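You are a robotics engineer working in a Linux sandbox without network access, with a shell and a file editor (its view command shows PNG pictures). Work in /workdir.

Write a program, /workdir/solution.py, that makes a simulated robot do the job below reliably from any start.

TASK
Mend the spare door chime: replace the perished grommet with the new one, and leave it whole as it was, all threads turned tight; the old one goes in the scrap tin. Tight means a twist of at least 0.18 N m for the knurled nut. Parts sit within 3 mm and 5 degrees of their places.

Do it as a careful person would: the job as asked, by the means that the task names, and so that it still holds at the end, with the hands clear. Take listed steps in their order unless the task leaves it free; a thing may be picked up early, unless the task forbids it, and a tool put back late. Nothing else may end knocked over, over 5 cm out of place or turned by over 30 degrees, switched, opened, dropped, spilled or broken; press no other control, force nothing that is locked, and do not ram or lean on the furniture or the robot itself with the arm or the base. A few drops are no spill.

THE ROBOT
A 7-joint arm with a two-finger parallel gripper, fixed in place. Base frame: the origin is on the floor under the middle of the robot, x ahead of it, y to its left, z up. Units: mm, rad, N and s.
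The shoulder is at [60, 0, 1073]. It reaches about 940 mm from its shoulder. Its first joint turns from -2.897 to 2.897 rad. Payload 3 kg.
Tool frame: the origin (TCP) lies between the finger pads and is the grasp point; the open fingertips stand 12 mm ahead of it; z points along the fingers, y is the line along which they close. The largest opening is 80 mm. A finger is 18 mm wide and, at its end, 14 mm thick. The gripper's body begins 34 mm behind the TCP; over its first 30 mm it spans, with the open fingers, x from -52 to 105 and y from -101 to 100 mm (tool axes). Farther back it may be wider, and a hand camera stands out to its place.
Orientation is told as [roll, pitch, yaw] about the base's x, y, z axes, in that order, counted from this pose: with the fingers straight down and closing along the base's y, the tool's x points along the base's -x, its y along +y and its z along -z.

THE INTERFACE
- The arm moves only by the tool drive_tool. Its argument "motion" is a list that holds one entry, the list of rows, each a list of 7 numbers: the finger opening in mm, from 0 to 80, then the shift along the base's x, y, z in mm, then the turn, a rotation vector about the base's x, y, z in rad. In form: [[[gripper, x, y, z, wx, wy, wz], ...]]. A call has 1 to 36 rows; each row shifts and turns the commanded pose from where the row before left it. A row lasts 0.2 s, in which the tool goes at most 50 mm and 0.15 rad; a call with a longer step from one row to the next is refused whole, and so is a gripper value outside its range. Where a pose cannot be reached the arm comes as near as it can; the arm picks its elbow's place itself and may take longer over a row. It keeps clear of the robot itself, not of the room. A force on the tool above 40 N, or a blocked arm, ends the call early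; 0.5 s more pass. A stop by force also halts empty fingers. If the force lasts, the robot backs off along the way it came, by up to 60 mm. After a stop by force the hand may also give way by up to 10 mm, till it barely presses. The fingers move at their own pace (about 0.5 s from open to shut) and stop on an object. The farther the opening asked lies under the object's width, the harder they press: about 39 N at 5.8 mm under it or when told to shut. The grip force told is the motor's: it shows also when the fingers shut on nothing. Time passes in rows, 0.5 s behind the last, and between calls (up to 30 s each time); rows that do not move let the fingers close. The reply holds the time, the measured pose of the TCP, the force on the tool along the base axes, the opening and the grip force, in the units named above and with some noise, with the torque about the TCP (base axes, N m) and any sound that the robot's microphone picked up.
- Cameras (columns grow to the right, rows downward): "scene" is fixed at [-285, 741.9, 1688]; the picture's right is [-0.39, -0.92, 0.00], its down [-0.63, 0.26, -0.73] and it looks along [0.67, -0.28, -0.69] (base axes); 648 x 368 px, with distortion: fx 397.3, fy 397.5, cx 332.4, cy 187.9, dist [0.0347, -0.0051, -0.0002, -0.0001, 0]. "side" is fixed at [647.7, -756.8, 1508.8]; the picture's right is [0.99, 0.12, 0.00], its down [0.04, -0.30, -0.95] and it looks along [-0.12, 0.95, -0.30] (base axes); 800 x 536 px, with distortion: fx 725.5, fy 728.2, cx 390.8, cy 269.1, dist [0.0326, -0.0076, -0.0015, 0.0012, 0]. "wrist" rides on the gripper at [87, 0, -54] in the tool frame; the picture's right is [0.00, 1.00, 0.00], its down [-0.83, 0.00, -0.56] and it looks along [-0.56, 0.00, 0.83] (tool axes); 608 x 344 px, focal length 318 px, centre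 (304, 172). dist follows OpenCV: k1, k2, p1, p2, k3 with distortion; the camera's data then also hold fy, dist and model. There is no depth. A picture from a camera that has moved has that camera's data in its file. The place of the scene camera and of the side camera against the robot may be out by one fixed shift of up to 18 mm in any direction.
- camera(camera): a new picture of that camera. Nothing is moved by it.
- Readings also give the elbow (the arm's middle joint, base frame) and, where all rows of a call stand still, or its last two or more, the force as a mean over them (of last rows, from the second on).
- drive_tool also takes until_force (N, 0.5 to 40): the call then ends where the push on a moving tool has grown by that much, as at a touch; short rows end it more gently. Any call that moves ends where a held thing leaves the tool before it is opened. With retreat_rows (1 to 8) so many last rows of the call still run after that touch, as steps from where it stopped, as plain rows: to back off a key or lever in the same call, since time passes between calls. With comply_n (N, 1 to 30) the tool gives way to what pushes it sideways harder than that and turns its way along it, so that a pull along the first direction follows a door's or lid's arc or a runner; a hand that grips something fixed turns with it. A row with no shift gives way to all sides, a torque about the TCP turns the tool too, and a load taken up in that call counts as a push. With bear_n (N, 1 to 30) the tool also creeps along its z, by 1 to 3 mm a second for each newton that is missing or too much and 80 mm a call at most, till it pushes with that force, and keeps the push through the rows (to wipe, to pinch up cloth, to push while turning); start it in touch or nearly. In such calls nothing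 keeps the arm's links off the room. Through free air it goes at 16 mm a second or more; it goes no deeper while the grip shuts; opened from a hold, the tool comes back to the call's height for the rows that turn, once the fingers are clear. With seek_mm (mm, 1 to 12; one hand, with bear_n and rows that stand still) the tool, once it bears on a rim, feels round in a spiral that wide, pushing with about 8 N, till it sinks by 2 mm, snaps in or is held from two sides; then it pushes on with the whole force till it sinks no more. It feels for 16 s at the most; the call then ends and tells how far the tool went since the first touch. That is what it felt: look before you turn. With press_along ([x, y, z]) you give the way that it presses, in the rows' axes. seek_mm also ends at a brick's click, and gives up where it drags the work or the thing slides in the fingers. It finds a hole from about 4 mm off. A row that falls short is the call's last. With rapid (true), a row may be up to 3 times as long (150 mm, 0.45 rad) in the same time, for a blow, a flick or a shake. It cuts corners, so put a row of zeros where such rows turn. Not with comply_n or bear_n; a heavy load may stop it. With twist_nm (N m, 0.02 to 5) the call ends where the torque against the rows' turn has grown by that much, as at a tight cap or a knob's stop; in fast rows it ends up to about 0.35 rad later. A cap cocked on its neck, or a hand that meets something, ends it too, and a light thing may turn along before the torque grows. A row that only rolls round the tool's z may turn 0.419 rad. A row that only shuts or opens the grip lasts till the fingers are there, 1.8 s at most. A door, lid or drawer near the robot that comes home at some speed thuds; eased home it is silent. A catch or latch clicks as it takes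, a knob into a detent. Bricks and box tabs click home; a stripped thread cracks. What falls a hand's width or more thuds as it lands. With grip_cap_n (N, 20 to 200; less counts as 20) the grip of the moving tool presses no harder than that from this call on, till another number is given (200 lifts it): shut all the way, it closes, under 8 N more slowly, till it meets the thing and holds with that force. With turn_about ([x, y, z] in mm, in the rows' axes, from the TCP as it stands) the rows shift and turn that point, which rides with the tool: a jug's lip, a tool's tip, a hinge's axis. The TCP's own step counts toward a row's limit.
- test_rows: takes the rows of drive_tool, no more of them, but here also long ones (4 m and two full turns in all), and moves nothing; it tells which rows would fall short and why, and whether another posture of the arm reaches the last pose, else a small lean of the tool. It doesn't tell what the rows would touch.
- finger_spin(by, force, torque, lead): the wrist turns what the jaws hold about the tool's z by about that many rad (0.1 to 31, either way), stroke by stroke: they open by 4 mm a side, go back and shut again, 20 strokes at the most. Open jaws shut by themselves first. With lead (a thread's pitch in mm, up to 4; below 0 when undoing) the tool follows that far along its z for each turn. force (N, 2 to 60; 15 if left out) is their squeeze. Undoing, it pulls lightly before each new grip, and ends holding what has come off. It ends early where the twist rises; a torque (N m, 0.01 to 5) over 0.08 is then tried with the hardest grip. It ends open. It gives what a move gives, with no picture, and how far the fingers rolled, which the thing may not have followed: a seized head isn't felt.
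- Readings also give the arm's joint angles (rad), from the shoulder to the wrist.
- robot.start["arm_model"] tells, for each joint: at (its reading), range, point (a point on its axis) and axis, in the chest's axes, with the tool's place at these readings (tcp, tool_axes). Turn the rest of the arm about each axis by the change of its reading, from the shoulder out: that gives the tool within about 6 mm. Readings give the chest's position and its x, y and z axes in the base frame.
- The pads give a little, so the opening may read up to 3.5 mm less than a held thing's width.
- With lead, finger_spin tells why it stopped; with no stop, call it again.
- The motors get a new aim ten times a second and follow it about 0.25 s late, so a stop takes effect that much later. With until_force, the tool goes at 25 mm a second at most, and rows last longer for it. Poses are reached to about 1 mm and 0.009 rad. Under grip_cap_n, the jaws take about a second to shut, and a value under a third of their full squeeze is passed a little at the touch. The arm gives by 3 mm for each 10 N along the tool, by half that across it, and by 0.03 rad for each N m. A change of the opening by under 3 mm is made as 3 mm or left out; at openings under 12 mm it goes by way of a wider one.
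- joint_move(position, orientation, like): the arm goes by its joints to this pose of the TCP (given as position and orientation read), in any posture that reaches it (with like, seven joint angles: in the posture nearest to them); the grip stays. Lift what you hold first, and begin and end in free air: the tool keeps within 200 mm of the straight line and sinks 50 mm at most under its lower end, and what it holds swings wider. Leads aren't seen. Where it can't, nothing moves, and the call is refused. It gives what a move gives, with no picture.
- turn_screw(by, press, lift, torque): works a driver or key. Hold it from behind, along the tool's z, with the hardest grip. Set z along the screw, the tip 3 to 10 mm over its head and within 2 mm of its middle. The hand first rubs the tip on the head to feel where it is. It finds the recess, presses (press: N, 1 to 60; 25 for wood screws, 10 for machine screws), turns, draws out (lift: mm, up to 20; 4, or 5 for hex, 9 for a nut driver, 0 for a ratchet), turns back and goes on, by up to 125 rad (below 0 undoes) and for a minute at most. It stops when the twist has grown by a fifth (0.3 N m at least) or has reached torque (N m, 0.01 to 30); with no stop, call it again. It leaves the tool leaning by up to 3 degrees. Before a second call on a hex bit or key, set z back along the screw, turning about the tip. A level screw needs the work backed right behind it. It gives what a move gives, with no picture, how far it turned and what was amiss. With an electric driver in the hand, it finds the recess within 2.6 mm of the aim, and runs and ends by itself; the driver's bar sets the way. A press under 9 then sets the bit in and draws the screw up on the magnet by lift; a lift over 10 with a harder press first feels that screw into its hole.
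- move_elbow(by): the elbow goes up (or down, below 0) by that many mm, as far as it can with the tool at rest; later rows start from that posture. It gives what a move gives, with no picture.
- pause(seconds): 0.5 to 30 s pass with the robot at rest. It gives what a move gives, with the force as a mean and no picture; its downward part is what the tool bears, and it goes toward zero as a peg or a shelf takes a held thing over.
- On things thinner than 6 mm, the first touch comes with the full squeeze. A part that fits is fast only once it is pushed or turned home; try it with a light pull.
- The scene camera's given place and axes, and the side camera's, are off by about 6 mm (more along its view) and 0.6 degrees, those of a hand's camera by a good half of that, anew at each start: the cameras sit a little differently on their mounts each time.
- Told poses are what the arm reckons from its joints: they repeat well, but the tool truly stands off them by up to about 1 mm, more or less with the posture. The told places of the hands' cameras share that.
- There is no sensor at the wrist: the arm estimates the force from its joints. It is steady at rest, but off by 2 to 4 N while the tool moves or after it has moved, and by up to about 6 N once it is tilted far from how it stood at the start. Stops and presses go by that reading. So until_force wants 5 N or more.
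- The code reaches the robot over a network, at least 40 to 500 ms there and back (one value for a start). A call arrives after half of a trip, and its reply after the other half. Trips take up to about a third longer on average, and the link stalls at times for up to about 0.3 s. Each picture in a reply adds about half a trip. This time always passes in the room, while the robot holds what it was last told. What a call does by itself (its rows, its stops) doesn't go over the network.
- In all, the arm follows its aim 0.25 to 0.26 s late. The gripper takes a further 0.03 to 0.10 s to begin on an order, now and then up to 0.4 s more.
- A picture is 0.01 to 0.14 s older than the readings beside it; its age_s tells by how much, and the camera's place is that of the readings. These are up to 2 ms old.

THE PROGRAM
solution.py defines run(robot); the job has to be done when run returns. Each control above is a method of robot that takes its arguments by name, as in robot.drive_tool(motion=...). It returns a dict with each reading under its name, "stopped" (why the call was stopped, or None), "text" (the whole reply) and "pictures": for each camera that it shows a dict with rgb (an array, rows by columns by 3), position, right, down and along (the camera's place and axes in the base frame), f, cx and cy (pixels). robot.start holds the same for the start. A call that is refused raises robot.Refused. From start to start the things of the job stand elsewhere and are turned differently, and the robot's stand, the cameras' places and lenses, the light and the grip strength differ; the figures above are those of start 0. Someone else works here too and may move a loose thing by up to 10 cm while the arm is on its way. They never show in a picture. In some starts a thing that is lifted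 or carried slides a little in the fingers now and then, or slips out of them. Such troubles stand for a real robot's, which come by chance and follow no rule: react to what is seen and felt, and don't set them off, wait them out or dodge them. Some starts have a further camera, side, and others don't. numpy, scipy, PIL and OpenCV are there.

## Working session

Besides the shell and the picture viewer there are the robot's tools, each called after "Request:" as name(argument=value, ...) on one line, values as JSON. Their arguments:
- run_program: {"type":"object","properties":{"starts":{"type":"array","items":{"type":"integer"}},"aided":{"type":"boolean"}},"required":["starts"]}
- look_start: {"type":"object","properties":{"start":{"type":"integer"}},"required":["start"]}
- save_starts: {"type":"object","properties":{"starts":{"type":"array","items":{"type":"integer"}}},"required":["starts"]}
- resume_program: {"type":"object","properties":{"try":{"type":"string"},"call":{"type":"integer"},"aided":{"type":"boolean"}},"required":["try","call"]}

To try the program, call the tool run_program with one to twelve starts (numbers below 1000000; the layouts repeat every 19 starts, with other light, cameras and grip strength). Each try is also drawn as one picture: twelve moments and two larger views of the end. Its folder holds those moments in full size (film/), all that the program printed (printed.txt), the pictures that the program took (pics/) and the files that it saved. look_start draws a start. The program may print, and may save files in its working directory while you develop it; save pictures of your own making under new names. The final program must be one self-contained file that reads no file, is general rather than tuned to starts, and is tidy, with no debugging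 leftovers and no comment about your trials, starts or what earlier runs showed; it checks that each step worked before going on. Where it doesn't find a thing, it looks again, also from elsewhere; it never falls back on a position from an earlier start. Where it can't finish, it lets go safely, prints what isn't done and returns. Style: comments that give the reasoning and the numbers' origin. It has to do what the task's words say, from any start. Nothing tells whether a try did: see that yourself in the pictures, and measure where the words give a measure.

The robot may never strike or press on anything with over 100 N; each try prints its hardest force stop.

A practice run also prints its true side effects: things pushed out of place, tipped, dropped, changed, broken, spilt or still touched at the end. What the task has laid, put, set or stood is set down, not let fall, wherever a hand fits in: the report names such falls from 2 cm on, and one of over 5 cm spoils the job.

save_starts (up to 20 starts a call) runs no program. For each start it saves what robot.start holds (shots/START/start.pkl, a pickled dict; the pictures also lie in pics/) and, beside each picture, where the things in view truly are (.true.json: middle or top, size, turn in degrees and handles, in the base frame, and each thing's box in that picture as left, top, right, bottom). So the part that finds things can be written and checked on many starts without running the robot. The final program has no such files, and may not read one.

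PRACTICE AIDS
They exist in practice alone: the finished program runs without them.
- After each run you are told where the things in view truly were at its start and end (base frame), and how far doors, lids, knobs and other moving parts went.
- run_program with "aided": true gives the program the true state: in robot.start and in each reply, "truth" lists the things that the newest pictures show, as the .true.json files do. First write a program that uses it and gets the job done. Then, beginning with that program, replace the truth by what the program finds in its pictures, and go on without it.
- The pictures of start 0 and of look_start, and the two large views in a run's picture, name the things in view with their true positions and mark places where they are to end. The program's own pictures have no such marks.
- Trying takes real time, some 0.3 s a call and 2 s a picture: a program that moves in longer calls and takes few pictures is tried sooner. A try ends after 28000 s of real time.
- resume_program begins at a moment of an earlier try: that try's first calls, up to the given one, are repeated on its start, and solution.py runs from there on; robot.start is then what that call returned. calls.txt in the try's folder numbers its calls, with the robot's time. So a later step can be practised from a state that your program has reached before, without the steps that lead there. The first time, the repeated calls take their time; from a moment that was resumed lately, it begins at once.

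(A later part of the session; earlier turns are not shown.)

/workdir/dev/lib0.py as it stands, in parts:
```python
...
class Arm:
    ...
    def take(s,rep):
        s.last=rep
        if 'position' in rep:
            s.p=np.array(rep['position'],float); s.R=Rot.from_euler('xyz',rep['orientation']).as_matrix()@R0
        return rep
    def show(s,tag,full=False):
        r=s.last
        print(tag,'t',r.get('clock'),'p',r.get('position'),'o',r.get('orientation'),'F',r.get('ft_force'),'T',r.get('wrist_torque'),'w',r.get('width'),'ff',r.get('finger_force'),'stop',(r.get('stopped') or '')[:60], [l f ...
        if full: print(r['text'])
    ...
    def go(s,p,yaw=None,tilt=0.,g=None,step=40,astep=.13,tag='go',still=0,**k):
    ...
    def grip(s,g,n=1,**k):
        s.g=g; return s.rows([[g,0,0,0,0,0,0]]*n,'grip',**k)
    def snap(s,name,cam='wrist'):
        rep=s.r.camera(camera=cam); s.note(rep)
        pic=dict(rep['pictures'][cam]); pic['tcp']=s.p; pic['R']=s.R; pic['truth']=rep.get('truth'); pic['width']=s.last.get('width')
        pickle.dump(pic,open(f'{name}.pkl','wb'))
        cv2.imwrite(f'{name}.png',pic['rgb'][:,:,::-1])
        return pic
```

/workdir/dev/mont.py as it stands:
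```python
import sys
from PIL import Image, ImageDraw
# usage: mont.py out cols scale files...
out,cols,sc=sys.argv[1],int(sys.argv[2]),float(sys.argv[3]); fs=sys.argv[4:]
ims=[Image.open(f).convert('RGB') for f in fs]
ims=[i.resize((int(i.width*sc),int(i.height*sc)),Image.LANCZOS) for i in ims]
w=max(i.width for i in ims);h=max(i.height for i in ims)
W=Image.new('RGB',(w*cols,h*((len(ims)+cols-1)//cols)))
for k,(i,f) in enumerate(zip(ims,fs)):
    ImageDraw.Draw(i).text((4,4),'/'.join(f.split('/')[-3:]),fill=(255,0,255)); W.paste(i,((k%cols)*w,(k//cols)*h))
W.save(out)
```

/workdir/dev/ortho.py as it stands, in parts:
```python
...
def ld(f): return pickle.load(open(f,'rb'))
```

View /tmp/a.png

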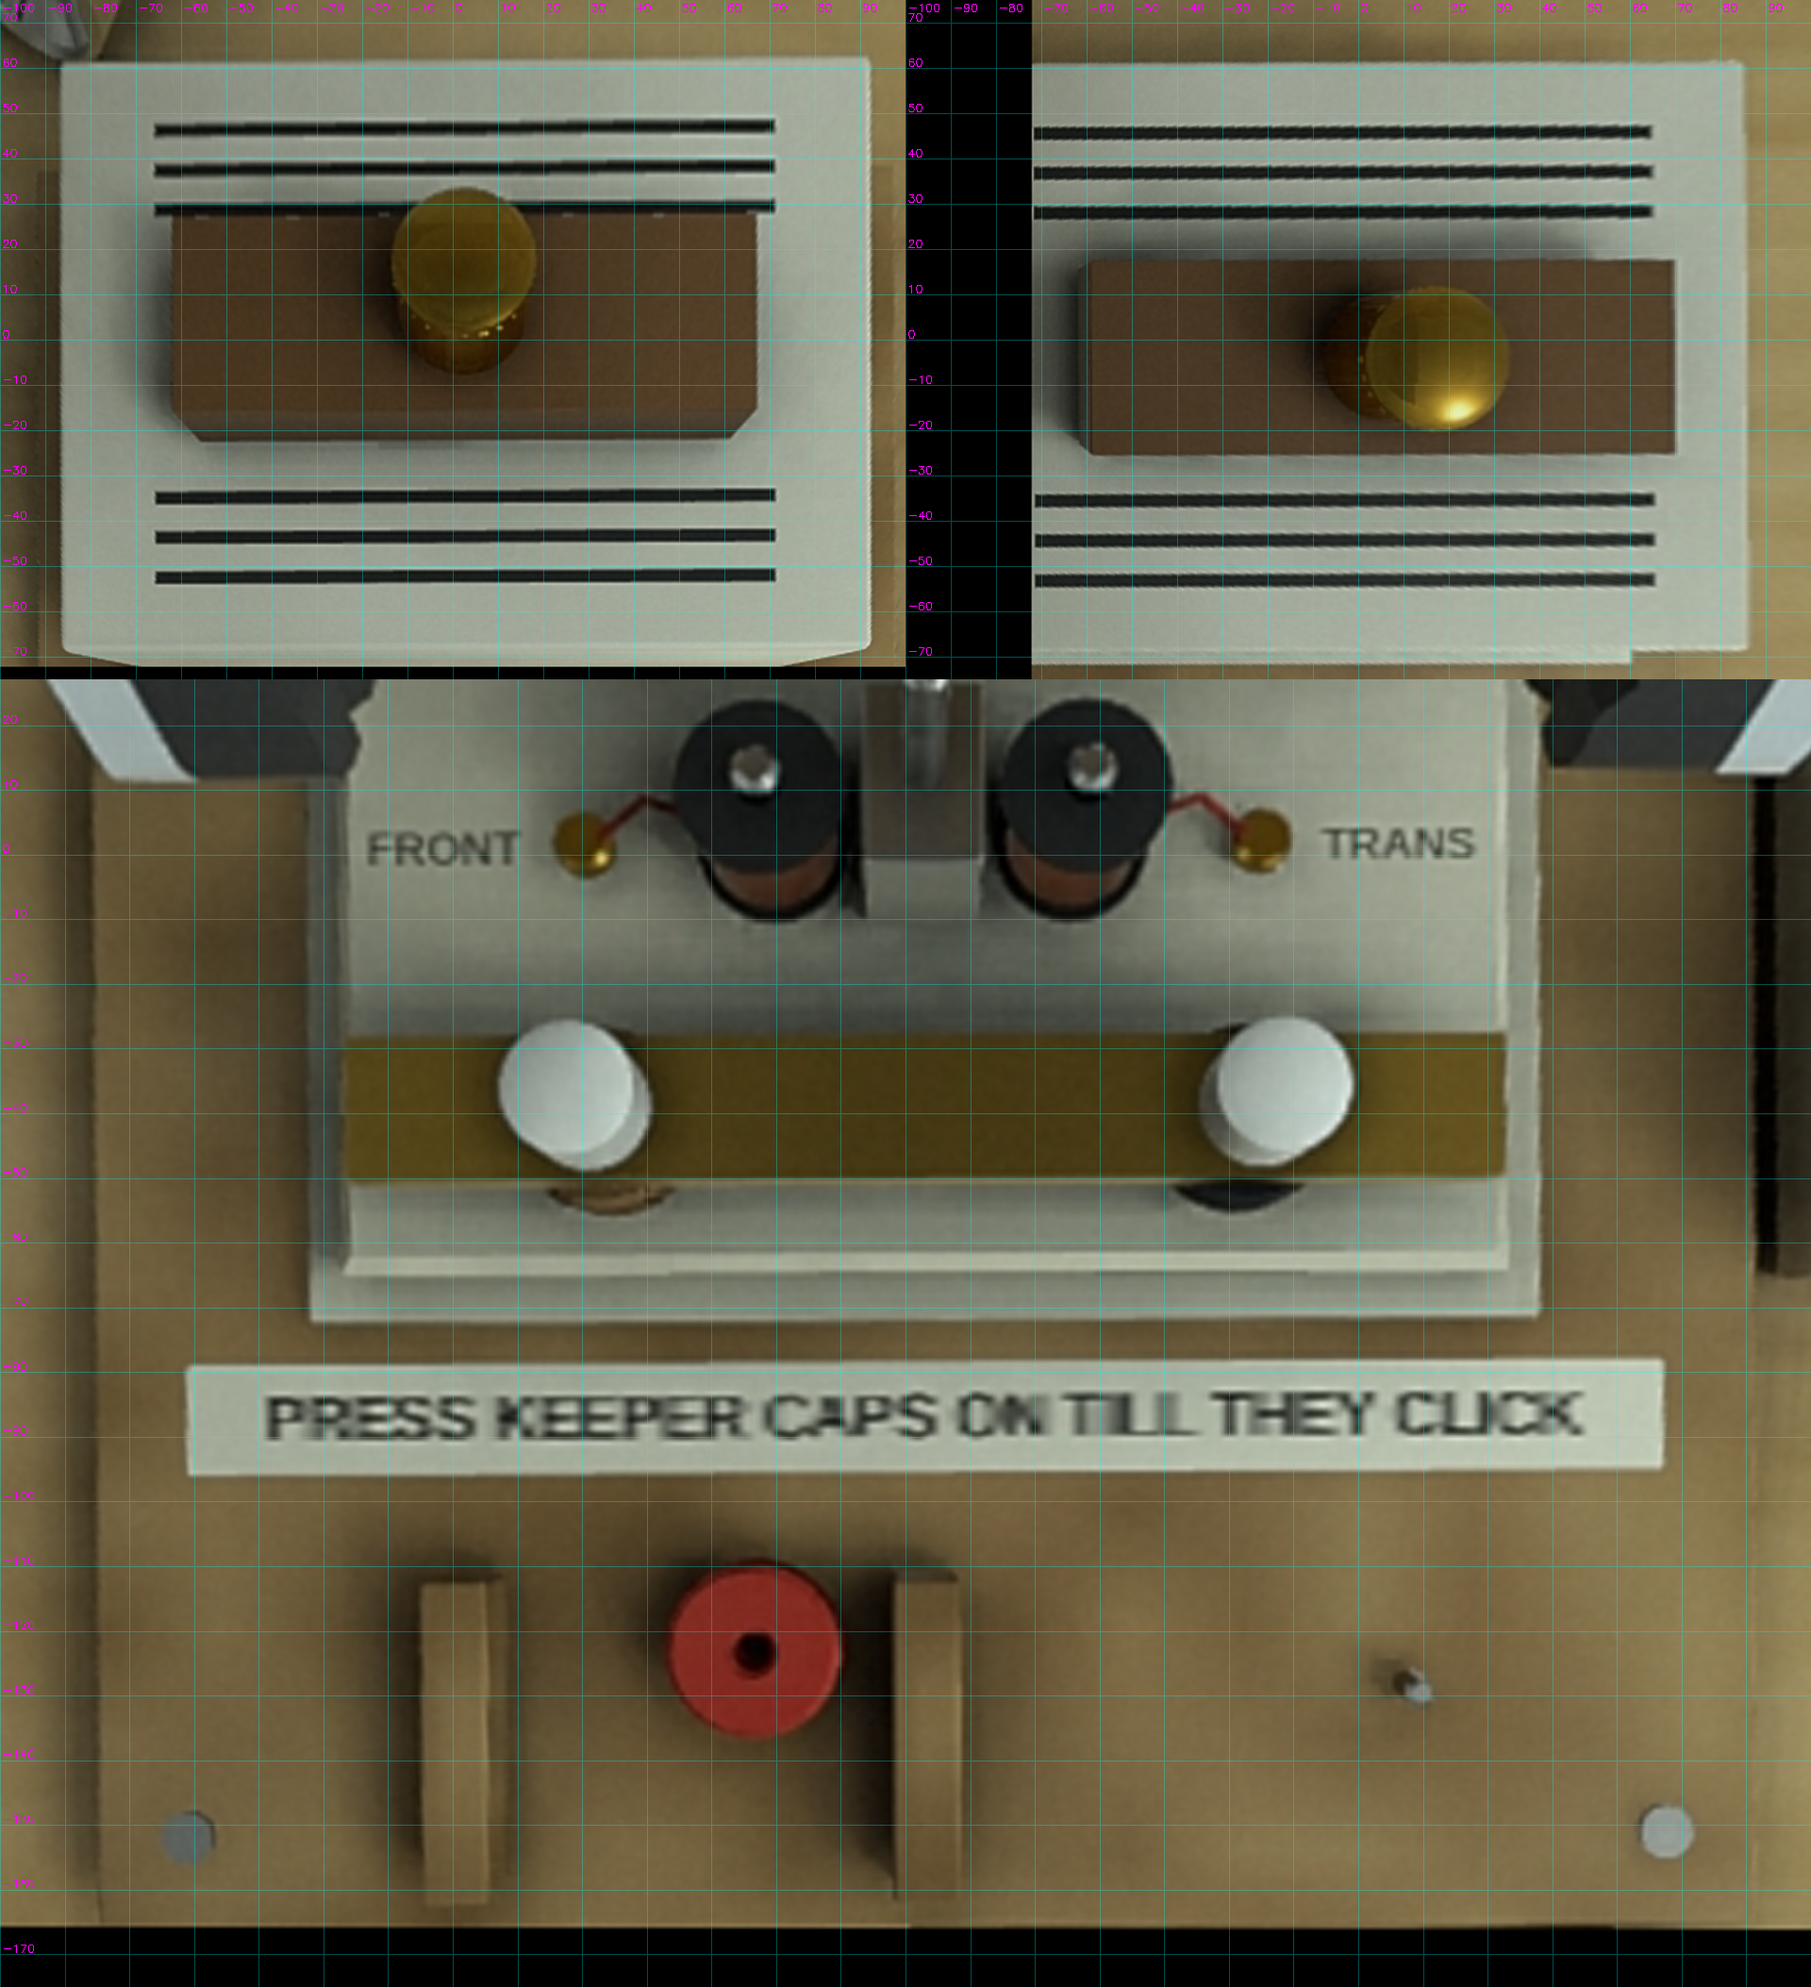

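```bash
cd /workdir/dev; tail -1 ../runs/006_start0/calls.txt; cat > e5.py <<'EOF'
def run(robot):
    A=Arm(robot); A.g=27
    C=np.array([440.6,582.0,0.]); a=np.radians(-45)
    u=np.array([np.cos(a),np.sin(a),0]); v=np.array([-np.sin(a),np.cos(a),0]); Z=np.array([0,0,1.])
    P=lambda x,y,z: C+u*x+v*y+Z*z
    yaw=a+np.pi/2
    def tr(*names):
        for t in A.r.camera(camera='wrist')['truth']:
            if t['name'] in names: print('   TRUE',t['name'],t['centre'],t['yaw'],t['tilt'])
    A.go(P(-25,-42,975),a)
    A.go(P(-25,-42,944),step=5,until_force=8); A.grip(0,3); A.snap('e1')
    A.go(P(-25,-42,975),step=4); A.snap('e2'); tr('long tone bar')
    A.go(P(-58,-147,975),step=20); A.go(P(-58,-147,950))
    A.go(P(-58,-147,925),step=3,until_force=6); A.grip(30); A.snap('e3'); zb=A.p[2]
    A.go(P(-58,-147,1000)); tr('long tone bar')
    A.go(P(0,-42,1000),yaw,g=80); A.snap('e4')
    A.go(P(-46,-42,970),yaw,g=40); A.snap('e5')
    A.go(P(-46,-42,935.5),step=5,until_force=8); A.grip(0,3); A.snap('e6')
    A.go(P(-46,-42,945),step=1); A.go(P(-46,-42,975),step=4);A.snap('e7'); tr('perished grommet')
    A.go(P(-259,-98,980)); A.go(P(-259,-98,930),yaw+0.37)
    A.go(P(-259,-98,910),step=3,until_force=6); A.grip(36); A.go(P(-259,-98,1000)); A.snap('e8'); tr('perished grommet')
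    A.go(P(-26,-120,1000),yaw); A.snap('e9')
    A.go(P(-46,-42,975),yaw); A.snap('e10')
    A.go(P(-46,-42,1000),a); A.snap('e11')
EOF
cat lib0.py e5.py > ../solution.py
```

```text
112 306.1 s drive_tool
```

Request:
resume_program(try="006_start0", call=112, aided=true)

```text
start 0: the program ran to its end; ended at 353 s after 38 calls; force stops 0; side effects: none; picture: runs/007_start0/film.png
truly, at the start (base frame, mm): new grommet middle [338.0, 516.0, 917.0], turned 113.0 degrees; chime cover middle [441.0, 582.0, 945.0], turned -45.0 degrees; knurled nut middle [441.0, 582.0, 984.0], turned -45.0 degrees; chime scrap top [189.0, 696.0, 904.0], turned -24.0 degrees; scrap tin middle [189.0, 696.0, 914.0], turned -24.0 degrees
truly, at the end (base frame, mm): new grommet middle [338.0, 516.0, 917.0], turned 113.0 degrees; grommet middle [444.0, 520.0, 928.0], turned -45.0 degrees; grommet middle [443.0, 639.0, 928.0], turned -45.0 degrees; grommet middle [497.0, 585.0, 928.0], turned -45.0 degrees; long tone bar middle [314.0, 502.0, 928.0], turned -45.0 degrees; short tone bar middle [470.0, 612.0, 936.0], turned -45.0 degrees; chime cover middle [607.0, 456.0, 930.0], turned 45.0 degrees; keeper cap middle [370.0, 455.0, 919.0], turned -45.0 degrees; keeper cap middle [420.0, 405.0, 920.0], turned -45.0 degrees; keeper cap middle [443.0, 639.0, 946.0], turned -45.0 degrees; keeper cap middle [497.0, 585.0, 946.0], turned -45.0 degrees; knurled nut middle [389.0, 373.0, 909.0], turned 135.0 degrees; perished grommet middle [189.0, 696.0, 909.0], turned -24.0 degrees; chime scrap top [189.0, 696.0, 904.0], turned -24.0 degrees; scrap tin middle [189.0, 696.0, 914.0], turned -24.0 degrees; torch middle [515.0, 798.0, 922.0], turned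 -155.0 degrees
truly, parts that move: battery tester spring contact slides from 0 (shut) to 6 (open) mm: -0 at the start, -0 to -0 on the way, -0 at the end; workbench right drawer slides from 0 (shut) to 370 (open) mm: 0 at the start, 0 to 0 on the way, 0 at the end; battery tester button slides from 0 (shut) to 2 (open) mm: -0 at the start, -0 to -0 on the way, -0 at the end; workbench left top drawer slides from 0 (shut) to 370 (open) mm: 0 at the start, 0 to 0 on the way, 0 at the end
, 0.0] T [-0.11, -0.01, -0.04] w 80.0 ff 0.0 stop  []
    err [-0.7  0.9  0.1] [-0.0028 -0.      0.0026]
go t 326.3 p [377.9, 586.3, 969.6] o [-0.003, -0.002, 0.782] F [1.3, 0.6, -0.3] T [-0.11, 0.05, 0.04] w 40.0 ff 0.0 stop  []
    err [-0.47  1.47 -0.4 ] [-0.0007 -0.0035 -0.0034]
go t 328.7 p [377.8, 586.1, 935.4] o [-0.002, -0.002, 0.782] F [-0.4, 0.4, 1.1] T [-0.13, -0.13, 0.08] w 40.0 ff 0.1 stop  []
    err [-0.57  1.27 -0.1 ] [-0.     -0.0028 -0.0034]
grip t 330.2 p [377.9, 586.1, 935.6] o [-0.002, -0.004, 0.782] F [-0.4, 0.4, 1.1] T [-0.12, -0.13, 0.07] w 25.0 ff 38.9 stop  []
go t 333.1 p [378.4, 585.9, 944.9] o [-0.002, -0.004, 0.782] F [0.0, 0.8, -1.7] T [-0.16, 0.03, 0.13] w 25.0 ff 38.4 stop  []
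    err [ 0.03  1.07 -0.1 ] [ 0.0014 -0.0042 -0.0034]
go t 335.4 p [378.6, 585.7, 974.8] o [-0.002, -0.002, 0.782] F [-0.2, 1.6, -3.0] T [-0.26, 0.04, -0.16] w 25.0 ff 39.3 stop  []
    err [ 0.23  0.87 -0.2 ] [-0.     -0.0028 -0.0034]
   TRUE perished grommet [379.0, 585.0, 967.0] -45.0 0
go t 338.6 p [188.1, 696.5, 979.7] o [0.0, -0.002, 0.782] F [1.4, 1.2, -1.2] T [-0.21, 0.33, -0.05] w 25.0 ff 39.1 stop  []
    err [-0.06  0.66 -0.3 ] [ 0.0014 -0.0014 -0.0034]
go t 340.7 p [188.1, 697.1, 929.4] o [-0.002, 0.0, 1.149] F [0.1, 0.3, -0.7] T [-0.18, 0.05, 0.05] w 25.0 ff 38.8 stop  []
    err [-0.06  1.26 -0.6 ] [-0.0008 -0.0018 -0.0064]
go t 342.7 p [188.4, 697.1, 917.8] o [-0.002, 0.0, 1.149] F [-0.7, 0.5, 1.3] T [-0.12, 0.0, 0.15] w 25.0 ff 38.5 stop stopped in row 7: the force on the tool changed by as much a []
    err [0.24 1.26 0.  ] [-0.0008 -0.0018 -0.0064]
grip t 343.8 p [188.4, 697.1, 917.7] o [-0.002, 0.0, 1.149] F [-0.4, 0.6, 0.8] T [-0.11, 0.01, 0.17] w 35.8 ff 0.1 stop  []
go t 345.1 p [187.8, 697.0, 999.7] o [-0.002, 0.0, 1.149] F [-0.3, 1.0, -3.8] T [-0.22, -0.02, -0.16] w 35.8 ff 0.2 stop  []
    err [-0.36  1.16 -0.3 ] [-0.0008 -0.0018 -0.0064]
   TRUE perished grommet [189.0, 696.0, 909.0] -24.0 0
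go t 347.5 p [337.9, 515.8, 999.5] o [-0.003, -0.005, 0.78] F [-0.8, 1.8, -1.1] T [-0.29, 0.0, -0.04] w 35.8 ff 0.0 stop  []
    err [ 0.54  0.27 -0.5 ] [ 0.0014 -0.0057 -0.0054]
go t 349.1 p [378.3, 585.7, 975.6] o [-0.007, -0.002, 0.782] F [0.2, 1.1, -1.0] T [-0.15, -0.09, -0.13] w 35.8 ff 0.0 stop  []
    err [-0.07  0.87  0.6 ] [-0.0035 -0.0064 -0.0034]
go t 352.6 p [378.0, 585.5, 1000.0] o [-0.003, -0.002, -0.789] F [-0.6, 1.4, -1.9] T [-0.12, -0.12, -0.08] w 35.8 ff 0.1 stop  []
    err [-0.37  0.67  0.  ] [-0.0035  0.0007 -0.0036]
```

```bash
cd /workdir/runs/007_start0; cut -c1-200 printed.txt | sed -e 's/ o \[[^]]*\]//' | head -20; python3 ../../dev/mont.py /tmp/a.png 3 1.05 e?.png e10.png e11.png; tail -1 calls.txt
```

```text
go t 307.1 p [392.7, 570.3, 974.7] F [-0.2, 0.1, -1.5] T [-0.14, -0.09, -0.08] w 26.9 ff 0.0 stop  []
    err [-0.52  0.32 -0.3 ] [ 0.      0.0028 -0.0036]
go t 309.2 p [393.2, 570.6, 944.7] F [-0.4, -0.1, 1.4] T [-0.23, -0.06, -0.08] w 26.9 ff 0.0 stop  []
    err [-0.02  0.62  0.7 ] [ 0.      0.0028 -0.0036]
grip t 310.7 p [393.1, 570.6, 944.8] F [-0.6, -0.1, 0.8] T [0.0, 0.05, -0.02] w 19.2 ff 39.3 stop  []
go t 313.3 p [392.7, 570.6, 975.8] F [0.0, 0.3, -3.2] T [-0.1, 0.01, -0.22] w 19.2 ff 38.7 stop  []
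    err [-0.52  0.62  0.8 ] [ 0.      0.0028 -0.0036]
   TRUE long tone bar [411.0, 553.0, 967.0] -45.0 0
go t 315.7 p [295.3, 519.1, 976.2] F [0.3, 1.6, -1.6] T [-0.19, 0.04, -0.12] w 19.2 ff 39.0 stop  []
    err [-0.34  0.03  1.2 ] [-0.0043 -0.0042 -0.0036]
go t 316.6 p [295.3, 519.3, 951.6] F [0.0, 0.4, -0.3] T [-0.22, 0.03, 0.03] w 19.2 ff 39.2 stop  []
    err [-0.34  0.23  1.6 ] [-0.0043 -0.0042 -0.0036]
go t 318.8 p [295.6, 519.5, 936.3] F [-0.8, 0.3, 1.7] T [-0.15, -0.13, 0.03] w 19.2 ff 38.4 stop stopped in row 8: the force on the tool changed by as much a []
    err [-0.04  0.43  0.  ] [-0.0043 -0.0042 -0.0036]
grip t 320.0 p [295.6, 519.4, 936.3] F [-0.3, 0.8, 0.1] T [-0.16, -0.15, -0.01] w 30.1 ff 0.1 stop  []
go t 321.4 p [295.3, 519.3, 999.6] F [0.5, 1.6, -1.7] T [-0.25, -0.02, -0.08] w 30.1 ff 0.0 stop  []
    err [-0.34  0.23 -0.4 ] [-0.0043 -0.0042 -0.0036]
   TRUE long tone bar [314.0, 502.0, 928.0] -45.0 1
go t 325.0 p [410.2, 553.2, 1000.1] F [0.3, -0.1, 0.0] T [-0.11, -0.01, -0.04] w 80.0 ff 0.0 stop  []
    err [-0.7  0.9  0.1] [-0.0028 -0.      0.0026]
150 352.8 s camera
```

View /tmp/a.png

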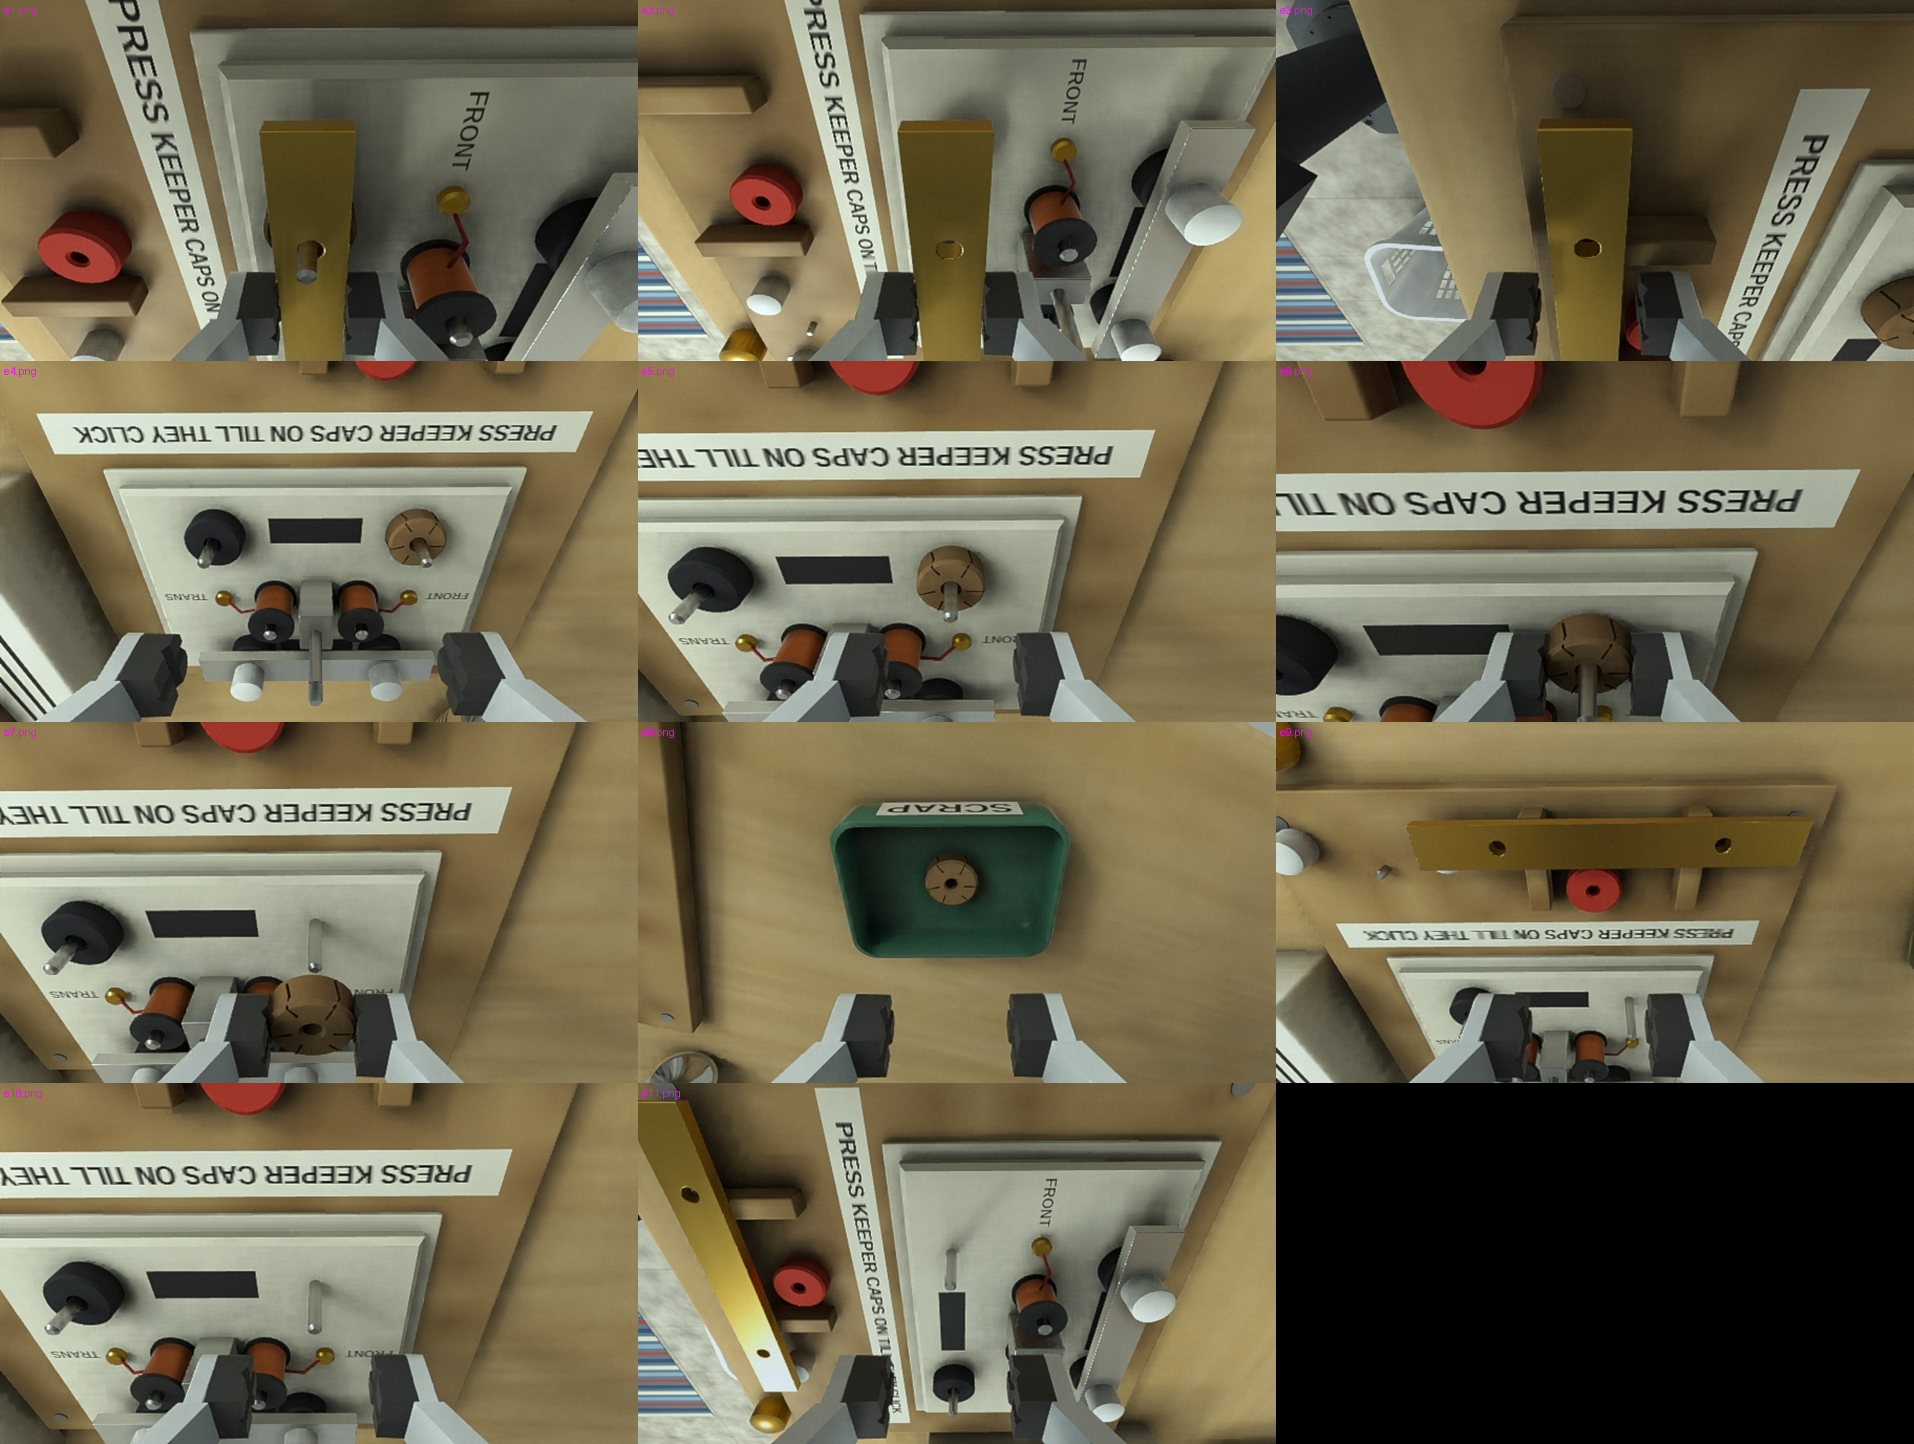

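```bash
cd /workdir/dev; cat > calib.py <<'EOF'
from ortho import *
from scipy.spatial.transform import Rotation as Rot
from scipy.optimize import least_squares
from scipy import ndimage as ndi
import sys
def rect(u0,u1,v0,v1,z,pol,n=(24,4)):
    # returns points, outward normals, polarity(+1: brighter outside)
    P=[];N=[]
    for t in np.linspace(.06,.94,n[0]):
        P+=[(u0+(u1-u0)*t,v0,z),(u0+(u1-u0)*t,v1,z)];N+=[(0,-1,0),(0,1,0)]
    for t in (np.linspace(.25,.75,n[1]) if n[1]>1 else [.5]):
        P+=[(u0,v0+(v1-v0)*t,z),(u1,v0+(v1-v0)*t,z)];N+=[(-1,0,0),(1,0,0)]
    return np.array(P,float),np.array(N,float),np.full(len(P),pol)
D0=dict(sl=70,s0=32,sp=9,sw=1.5,sz=62,lu=112,lv0=-96,lv1=-80,ku=22,kv0=-50,kv1=-34,kz=22,fu=95,fv=71,fz=15,f=1.0,k1=0.)
def model(d,kind):
    L=[rect(-d['lu'],d['lu'],d['lv0'],d['lv1'],12,-1,(24,4))]
    if kind=='closed':
        for s in (-1,1):
            for i in range(3):
                c=s*(d['s0']+i*d['sp']); L.append(rect(-d['sl'],d['sl'],c-d['sw'],c+d['sw'],d['sz'],1,(12,1)))
    else:
        L.append(rect(-d['fu'],d['fu'],-d['fv'],d['fv'],d['fz'],-1,(16,16)))
        if kind=='bare': L.append(rect(-d['ku'],d['ku'],d['kv0'],d['kv1'],d['kz'],1,(8,4)))
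    return [np.concatenate(x) for x in zip(*L)]
def cam(pic,x,d):
    M=np.array([pic['right'],pic['down'],pic['along']]).T
    U,_,Vt=np.linalg.svd(M); M=U@Vt
    return np.array(pic['position'])+M@x[3:6], M@Rot.from_rotvec(x[:3]).as_matrix()
def pr(pic,x,d,P):
    c,M=cam(pic,x,d); a=x[9]
    W=P@Rot.from_euler('z',a).as_matrix().T+x[6:9]
    q=(W-c)@M; n=q[:,:2]/q[:,2:]; n=n*(1+d['k1']*(n**2).sum(1,keepdims=True))
    return n*pic['f']*d['f']+[pic['cx']-.5,pic['cy']-.5]
def measure(pic,x,d,kind,rad):
    P,N,pol=model(d,kind); q=pr(pic,x,d,P); T=np.cross(N,[0,0,1.])
    t=pr(pic,x,d,P+T*.5)-q; t/=np.linalg.norm(t,axis=1,keepdims=True); n=np.c_[t[:,1],-t[:,0]]
    n*=np.sign(((pr(pic,x,d,P+N*.5)-q)*n).sum(1))[:,None]
    g=pic['rgb'][...,2].astype(np.float32)
    s=np.arange(-rad-2,rad+2.01,.25)
    prof=sum(ndi.map_coordinates(g,(q[:,None]+s[None,:,None]*n[:,None]+k*t[:,None])[...,::-1].transpose(2,0,1),order=1,mode='nearest') for k in (-1,0,1))/3
    G=ndi.gaussian_filter1d(prof,2.5,axis=1,order=1)*4*pol[:,None]
    Gs=G*np.exp(-.5*(s/rad)**2); Gs[:,:8]=-1;Gs[:,-8:]=-1
    i=Gs.argmax(1); r=np.arange(len(i))
    for _ in range(3): i=np.clip(i+np.sign(G[r,np.clip(i+1,0,len(s)-1)]-G[r,i]).clip(0,1).astype(int)-np.sign(G[r,i-1]-G[r,i]).clip(0,1).astype(int),1,len(s)-2)
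    a,b,c=G[r,i-1],G[r,i],G[r,i+1]; o=s[i]+.25*np.clip(.5*(a-c)/(a-2*b+c-1e-9),-1,1)
    ok=(b>8)&(q[:,0]>4)&(q[:,0]<603)&(q[:,1]>4)&(q[:,1]<339)
    ok&=~((q[:,1]>255)&(abs(q[:,0]-300)>pic['width']*1.3))
    return ok,q+o[:,None]*n,n
if __name__=='__main__':
    V=[('002_start0/v%d'%i,'closed') for i in (1,2,3,4,5,6,7)]+[('003_start0/'+n,'closed') for n in ('m1','m2','m3','n0','n1','n2')]
    V+=[('005_start0/b%d'%i,'open') for i in (1,2,3,4,5)]+[('006_start0/'+n,'open') for n in ('d1','d2','d3')]+[('007_start0/'+n,'bare') for n in ('e4','e5','e6','e10','e11')]
    V=[(ld(f'../runs/{n}.pkl'),k,n) for n,k in V]
    x=np.array([0,0,0,0,0,0,440.6,582,900,-np.pi/4]); d=dict(D0); 
    for rad,free in ((10,[]),(6,[]),(6,list(D0)[:-2]),(4,list(D0)[:-2]),(2,list(D0)[:-2]),(2,list(D0)[:-2]),(2,list(D0))):
        M=[measure(p,x,d,k,rad) for p,k,_ in V]
        def res(y,split=False):
            dd=dict(d); dd.update(zip(free,y[10:])); mods={k:model(dd,k)[0] for k in ('closed','open','bare')}
            R=[(((pr(p,y,dd,mods[k])-q)*n).sum(1))[ok] for (p,k,_),(ok,q,n) in zip(V,M)]
            return R if split else np.concatenate(R)
        r=least_squares(res,np.r_[x,[d[k] for k in free]],loss='cauchy',f_scale=rad/4,x_scale='jac')
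        x=r.x[:10]; d.update(zip(free,r.x[10:]))
        print(rad,np.round(x[:3],4),np.round(x[3:9],2),np.degrees(x[9]).round(3),'mad',np.median(abs(r.fun)).round(3),len(r.fun)); print({k:round(float(v),3) for k,v in d.items()})
    for (p,k,n),R in zip(V,res(r.x,True)): print(n,len(R),np.median(abs(R)).round(2),end=' | ')
    pickle.dump((x,d),open('cal0.pkl','wb'))
EOF
time python3 calib.py
```

```text
10 [ 0.0104 -0.0049  0.0068] [  3.88   5.38  -5.3  440.18 582.6  902.85] -45.338 mad 2.116 3070
{'sl': 70.0, 's0': 32.0, 'sp': 9.0, 'sw': 1.5, 'sz': 62.0, 'lu': 112.0, 'lv0': -96.0, 'lv1': -80.0, 'ku': 22.0, 'kv0': -50.0, 'kv1': -34.0, 'kz': 22.0, 'fu': 95.0, 'fv': 71.0, 'fz': 15.0, 'f': 1.0, 'k1': 0.0}
6 [ 0.0057 -0.0011  0.0047] [  3.17   3.65  -2.73 439.92 582.37 900.37] -45.014 mad 1.056 2997
{'sl': 70.0, 's0': 32.0, 'sp': 9.0, 'sw': 1.5, 'sz': 62.0, 'lu': 112.0, 'lv0': -96.0, 'lv1': -80.0, 'ku': 22.0, 'kv0': -50.0, 'kv1': -34.0, 'kz': 22.0, 'fu': 95.0, 'fv': 71.0, 'fz': 15.0, 'f': 1.0, 'k1': 0.0}
6 [ 0.0057 -0.0011  0.0047] [  3.17   3.65  -2.73 439.92 582.37 900.37] -45.014 mad 1.008 2924
{'sl': 70.0, 's0': 32.0, 'sp': 9.0, 'sw': 1.5, 'sz': 62.0, 'lu': 112.0, 'lv0': -96.0, 'lv1': -78.648, 'ku': 22.0, 'kv0': -50.0, 'kv1': -34.0, 'kz': 22.0, 'fu': 95.0, 'fv': 71.0, 'fz': 15.0, 'f': 1.0, 'k1': 0.0}
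4 [ 0.0057 -0.0011  0.0047] [  3.17   3.65  -2.73 439.92 582.37 900.37] -45.014 mad 0.861 2837
{'sl': 70.0, 's0': 32.0, 'sp': 9.0, 'sw': 1.5, 'sz': 62.0, 'lu': 112.0, 'lv0': -96.0, 'lv1': -75.204, 'ku': 22.0, 'kv0': -47.806, 'kv1': -34.0, 'kz': 22.0, 'fu': 95.0, 'fv': 71.0, 'fz': 15.0, 'f': 1.0, 'k1': 0.0}
2 [ 0.0057 -0.0011  0.0047] [  3.17   3.65  -2.73 439.92 582.37 900.37] -45.014 mad 0.82 2811
{'sl': 70.0, 's0': 32.0, 'sp': 9.0, 'sw': 1.5, 'sz': 62.0, 'lu': 114.932, 'lv0': -96.0, 'lv1': -75.204, 'ku': 22.0, 'kv0': -47.806, 'kv1': -34.0, 'kz': 22.0, 'fu': 95.0, 'fv': 71.0, 'fz': 15.0, 'f': 1.0, 'k1': 0.0}
2 [0.0016 0.0028 0.0031] [  2.53   1.89  -1.45 439.66 582.34 899.38] -44.869 mad 0.223 2877
{'sl': 69.853, 's0': 32.436, 'sp': 8.999, 'sw': 1.421, 'sz': 61.131, 'lu': 115.273, 'lv0': -93.648, 'lv1': -76.253, 'ku': 21.949, 'kv0': -48.883, 'kv1': -34.934, 'kz': 22.096, 'fu': 95.259, 'fv': 70.081, 'fz': 14.096, 'f': 1.0, 'k1': 0.0}
2 [0.0015 0.0025 0.0032] [  2.62   1.91  -1.56 439.64 582.41 899.54] -44.873 mad 0.215 3038
{'sl': 69.918, 's0': 32.457, 'sp': 9.004, 'sw': 1.422, 'sz': 60.991, 'lu': 115.172, 'lv0': -93.503, 'lv1': -76.328, 'ku': 21.948, 'kv0': -48.92, 'kv1': -34.973, 'kz': 22.024, 'fu': 95.203, 'fv': 70.046, 'fz': 14.1, 'f': 1.0, 'k1': 0.002}
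002_start0/v1 212 0.11 | 002_start0/v2 169 0.31 | 002_start0/v3 154 0.12 | 002_start0/v4 134 0.22 | 002_start0/v5 170 0.2 | 002_start0/v6 146 0.08 | 002_start0/v7 75 0.17 | 003_start0/m1 134 0.23 | 003_start0/m2 212 0.36 | 003_start0/m3 179 0.11 | 003_start0/n0 86 0.22 | 003_start0/n1 122 0.38 | 003_start0/n2 136 0.72 | 005_start0/b1 103 0.17 | 005_start0/b2 70 0.14 | 005_start0/b3 74 0.13 | 005_start0/b4 73 0.25 | 005_start0/b5 84 0.53 | 006_start0/d1 94 0.4 | 006_start0/d2 65 0.28 | 006_start0/d3 59 0.17 | 007_start0/e4 130 0.21 | 007_start0/e5 93 1.0 | 007_start0/e6 56 0.76 | 007_start0/e10 101 0.15 | 007_start0/e11 107 0.16 | 
real	0m2.574s
user	0m4.738s
sys	0m0.077s
```

```bash
cd /workdir/dev; cat > calib2.py <<'EOF'
from calib import *
def irls(res,x,steps,scale,it=4):
    x=x.copy()
    for _ in range(it):
        r=res(x); J=np.array([(res(x+np.eye(len(x))[i]*steps[i])-r)/steps[i] for i in range(len(x))]).T
        w=np.sqrt(1/(1+(r/scale)**2)); x-=np.linalg.lstsq(J*w[:,None],r*w,rcond=None)[0]
    return x
V=[('002_start0/v%d'%i,'closed') for i in (1,2,3,4,5,6,7)]+[('003_start0/'+n,'closed') for n in ('m1','m2','m3','n0','n1','n2')]
V+=[('005_start0/b%d'%i,'open') for i in (1,2,3,4,5)]+[('006_start0/'+n,'open') for n in ('c0a','c0b','c0c','c1a','c1b','c1c','d1','d2','d3')]+[('007_start0/'+n,'bare') for n in ('e4','e5','e6','e7','e10','e11')]
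V=[(ld(f'../runs/{n}.pkl'),k,n) for n,k in V]
x,d=ld('cal0.pkl'); d['k1']=0; d['f']=1
free=list(D0)[:-2]
for rad in (3,2,2):
    M=[measure(p,x,d,k,rad) for p,k,_ in V]
    def res(y,split=False):
        dd=dict(d); dd.update(zip(free,y[10:])); mods={k:model(dd,k)[0] for k in ('closed','open','bare')}
        R=[(((pr(p,y,dd,mods[k])-q)*n).sum(1))[ok] for (p,k,_),(ok,q,n) in zip(V,M)]
        return R if split else np.concatenate(R)
    y=irls(res,np.r_[x,[d[k] for k in free]],np.full(40,1e-4),.6); x=y[:10]; d.update(zip(free,y[10:]))
print(np.round(x[:3],4),np.round(x[3:9],2),np.degrees(x[9]).round(3));print({k:round(float(v),2) for k,v in d.items()})
pickle.dump((x,d),open('cal0.pkl','wb'))
for (p,k,nm),(ok,q,n) in zip(V,M):
    P=model(d,k)[0]
    def res(t):
        y=x.copy(); y[6:9]+=t[:3]; return (((pr(p,y,d,P)-q)*n).sum(1))[ok]
    t=irls(res,np.zeros(3),[1e-3]*3,.5,6); print(nm,p['age_s'],t.round(2),np.median(abs(res(t*0))).round(2),np.median(abs(res(t))).round(2), 'cam in tool',(p['R'].T@(p['position']-p['tcp'])).round(2))
EOF
time python3 calib2.py
```

```text
[0.0017 0.0031 0.0031] [  2.53   2.04  -1.54 439.58 582.44 899.65] -44.85
{'sl': 69.96, 's0': 32.42, 'sp': 9.0, 'sw': 1.42, 'sz': 61.08, 'lu': 115.16, 'lv0': -93.45, 'lv1': -76.28, 'ku': 21.93, 'kv0': -48.94, 'kv1': -34.98, 'kz': 22.11, 'fu': 95.0, 'fv': 69.99, 'fz': 14.38, 'f': 1.0, 'k1': 0.0}
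002_start0/v1 0.096 [ 0.55 -0.42 -0.06] 0.12 0.09 cam in tool [ 86.1   -0.92 -53.09]
002_start0/v2 0.091 [ 0.04 -0.26 -0.24] 0.38 0.13 cam in tool [ 86.02  -0.71 -53.13]
002_start0/v3 0.105 [ 0.2  -0.07 -0.07] 0.14 0.12 cam in tool [ 86.09  -0.72 -53.03]
002_start0/v4 0.084 [ 0.09 -0.13 -0.14] 0.21 0.12 cam in tool [ 86.09  -0.74 -53.17]
002_start0/v5 0.083 [ 0.01  0.16 -0.11] 0.22 0.08 cam in tool [ 86.25  -0.7  -53.06]
002_start0/v6 0.109 [ 0.12 -0.07 -0.03] 0.09 0.08 cam in tool [ 86.1   -0.75 -52.92]
002_start0/v7 0.089 [ 0.2   0.48 -0.65] 0.19 0.14 cam in tool [ 86.24  -0.46 -53.83]
003_start0/m1 0.102 [ 0.64 -0.1  -0.27] 0.24 0.09 cam in tool [ 86.29  -0.76 -53.23]
003_start0/m2 0.11 [-0.73  0.33 -0.22] 0.35 0.11 cam in tool [ 86.13  -1.05 -53.68]
003_start0/m3 0.087 [ 0.21 -0.04  0.02] 0.14 0.11 cam in tool [ 86.09  -0.8  -53.1 ]
003_start0/n0 0.094 [-0.18  0.26 -0.02] 0.19 0.18 cam in tool [ 86.44   0.17 -52.63]
003_start0/n1 0.1 [0.02 0.27 0.5 ] 0.38 0.1 cam in tool [ 86.2   -0.65 -53.  ]
003_start0/n2 0.087 [-0.15  0.17  0.6 ] 0.67 0.11 cam in tool [ 86.11  -0.92 -53.14]
005_start0/b1 0.095 [0.16 0.07 0.2 ] 0.23 0.11 cam in tool [ 85.72  -0.48 -52.43]
005_start0/b2 0.111 [-0.09  0.1  -0.12] 0.15 0.11 cam in tool [ 86.32  -0.27 -52.87]
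005_start0/b3 0.087 [ 0.22 -0.37 -0.38] 0.14 0.09 cam in tool [ 86.11  -0.86 -52.66]
005_start0/b4 0.08 [0.1  0.16 0.17] 0.24 0.13 cam in tool [ 86.15  -0.67 -53.  ]
005_start0/b5 0.099 [-0.17  0.19  0.18] 0.35 0.17 cam in tool [ 86.26  -1.29 -53.3 ]
006_start0/c0a 0.093 [ 0.11 -0.08 -0.02] 0.17 0.1 cam in tool [ 86.11  -0.91 -52.98]
006_start0/c0b 0.112 [-0.15 -0.19  0.38] 0.27 0.13 cam in tool [ 86.15  -0.44 -53.34]
006_start0/c0c 0.09 [-0.02  0.27 -0.18] 0.34 0.12 cam in tool [ 86.19  -0.65 -53.87]
006_start0/c1a 0.1 [ 0.03 -0.06 -0.1 ] 0.15 0.1 cam in tool [ 86.08  -0.8  -53.25]
006_start0/c1b 0.109 [-0.26  0.11  0.31] 0.14 0.13 cam in tool [ 85.86  -0.73 -53.35]
006_start0/c1c 0.099 [-0.06  0.14 -0.05] 0.22 0.11 cam in tool [ 86.11  -0.73 -53.07]
006_start0/d1 0.103 [-0.42  0.23  0.1 ] 0.35 0.12 cam in tool [ 86.64  -0.84 -52.8 ]
006_start0/d2 0.098 [0.17 0.06 0.01] 0.44 0.11 cam in tool [ 86.46  -0.4  -53.37]
006_start0/d3 0.109 [-0.62  1.    1.12] 0.21 0.12 cam in tool [ 86.04  -0.54 -53.08]
007_start0/e4 0.086 [-0.04 -0.13  0.06] 0.17 0.16 cam in tool [ 86.09  -0.87 -53.33]
007_start0/e5 0.082 [0.43 0.18 0.16] 1.09 0.15 cam in tool [ 85.66  -1.09 -53.47]
007_start0/e6 0.105 [-0.12  0.02 -0.22] 0.62 0.13 cam in tool [ 85.98  -0.89 -53.14]
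007_start0/e7 0.107 [-0.05 -0.22  0.14] 0.3 0.12 cam in tool [ 86.37  -0.9  -53.37]
007_start0/e10 0.104 [ 0.16  0.03 -0.16] 0.2 0.13 cam in tool [ 86.23  -0.87 -52.37]
007_start0/e11 0.083 [-0.19  0.3   0.4 ] 0.19 0.15 cam in tool [ 86.09  -0.82 -53.17]
real	0m0.977s
user	0m1.787s
sys	0m0.036s
```

```bash
cd /workdir/dev; cat > e6.py <<'EOF'
def run(robot):
    A=Arm(robot); A.g=30
    C=np.array([439.6,582.4,0.]); a=np.radians(-44.87)
    u=np.array([np.cos(a),np.sin(a),0]); v=np.array([-np.sin(a),np.cos(a),0]); Z=np.array([0,0,1.])
    P=lambda x,y,z: C+u*x+v*y+Z*z
    yaw=a+np.pi/2
    def tr(*names):
        for t in A.r.camera(camera='wrist')['truth']:
            if t['name'] in names: print('   TRUE',t['name'],t['centre'],t['yaw'],t['tilt'])
    def settle(p,n=4,tol=.3):
        for i in range(n):
            e=p-A.p; e[2]=0
            if np.linalg.norm(e)<tol: break
            c=A.cp.copy(); A.go(c+e*.8-Z*1.0,tag='settle'); A.cp=A.cp-e*.8; print('      off',(A.p-p).round(2))
    r=robot.test_rows(motion=[[[30,300,300,0,0,0,0],[30,0,0,0,0,0,0.1]]]); print(r)
    r=robot.test_rows(motion=[[[30,10,10,0,0,0,0],[30,0,0,0,0,0,0.1]]]); print(r)
    # old grommet back out of the tin (as a stand-in) 
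    A.go(P(-259,-98,1000),yaw+.37,g=36); A.go([188.2,696.5,917.7],step=20); A.grip(0,2); A.go(P(-259,-98,980))
    A.go(P(-46,-42,980),yaw); A.go(P(-46,-42,970),step=5); settle(P(-46,-42,970)); A.snap('f1')
    A.go(P(-46,-42,930),step=2,until_force=6); A.grip(34); A.go(P(-46,-42,1000)); tr('perished grommet')
    # bar
    A.go(P(-8,-147,1000),a+np.pi,g=30); A.go([331.7,484.3,950]); A.go([331.7,484.3,936],step=5); A.grip(0,2); A.go(A.cp+Z*40); A.snap('f2'); tr('long tone bar')
    A.go(P(25,-42,976)); A.go(P(25,-42,968),step=4); settle(P(25,-42,968)); A.snap('f3'); tr('long tone bar')
    A.go(P(25,-42,938),step=2,until_force=6); A.snap('f4'); A.grip(27); A.go(P(25,-42,1000)); tr('long tone bar')
    for x,src in ((-46,[369.2,456.0,925.0]),(46,[419.9,405.9,926.7])):
        src=np.array(src)
        A.go(src+Z*60,yaw,g=30); A.go(src+Z*10);A.go(src,step=3); A.grip(0,2); A.go(src+Z*50)
        A.go(P(x,-42,978)); A.go(P(x,-42,970),step=4); settle(P(x,-42,970)); A.snap(f'f5{x}')
        A.go(P(x,-42,945),step=2,until_force=6); A.snap(f'f6{x}'); tr('keeper cap')
        for k in range(7):
            A.go(A.cp-Z*1.5,step=1)
        tr('keeper cap'); A.go(P(x,-42,953)); A.go(P(x,-42,955)); A.go(P(x,-42,953)); A.grip(30); A.go(P(x,-42,1000)); tr('keeper cap')
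    A.go([607.4,458.0,1020],yaw,g=60); A.go([607.4,458.0,960.5],step=20); A.grip(0,2); A.go([607.4,458.0,1060],step=20)
    A.go(P(0,0,1060),a+np.pi,step=25); A.snap('g1'); tr('chime cover')
    A.go(P(0,0,1010),step=10); settle(P(0,0,1010)); A.go(P(0,0,968),step=3,until_force=7); A.snap('g2'); A.grip(60); A.go(P(0,0,1040)); tr('chime cover')
    A.go([388.1,373.3,1040],yaw,g=40); A.go([388.1,373.3,930]); A.go([388.1,373.3,914],step=4); A.grip(0,2); A.go([388.1,373.3,1020]); A.go(P(0,0,1020)); A.snap('g3')
    A.go(P(0,0,1006),step=4); settle(P(0,0,1006)); A.go(P(0,0,985),step=2,until_force=6); A.snap('g4'); tr('knurled nut')
    for i in range(4):
        A.take(robot.finger_spin(by=12.6,force=20,lead=1.0,torque=0.3)); A.show('spin',True); tr('knurled nut')
        if A.last['stopped']: break
    A.snap('g5')
EOF
cat lib0.py e6.py > ../solution.py
```

```text
(no output)
```

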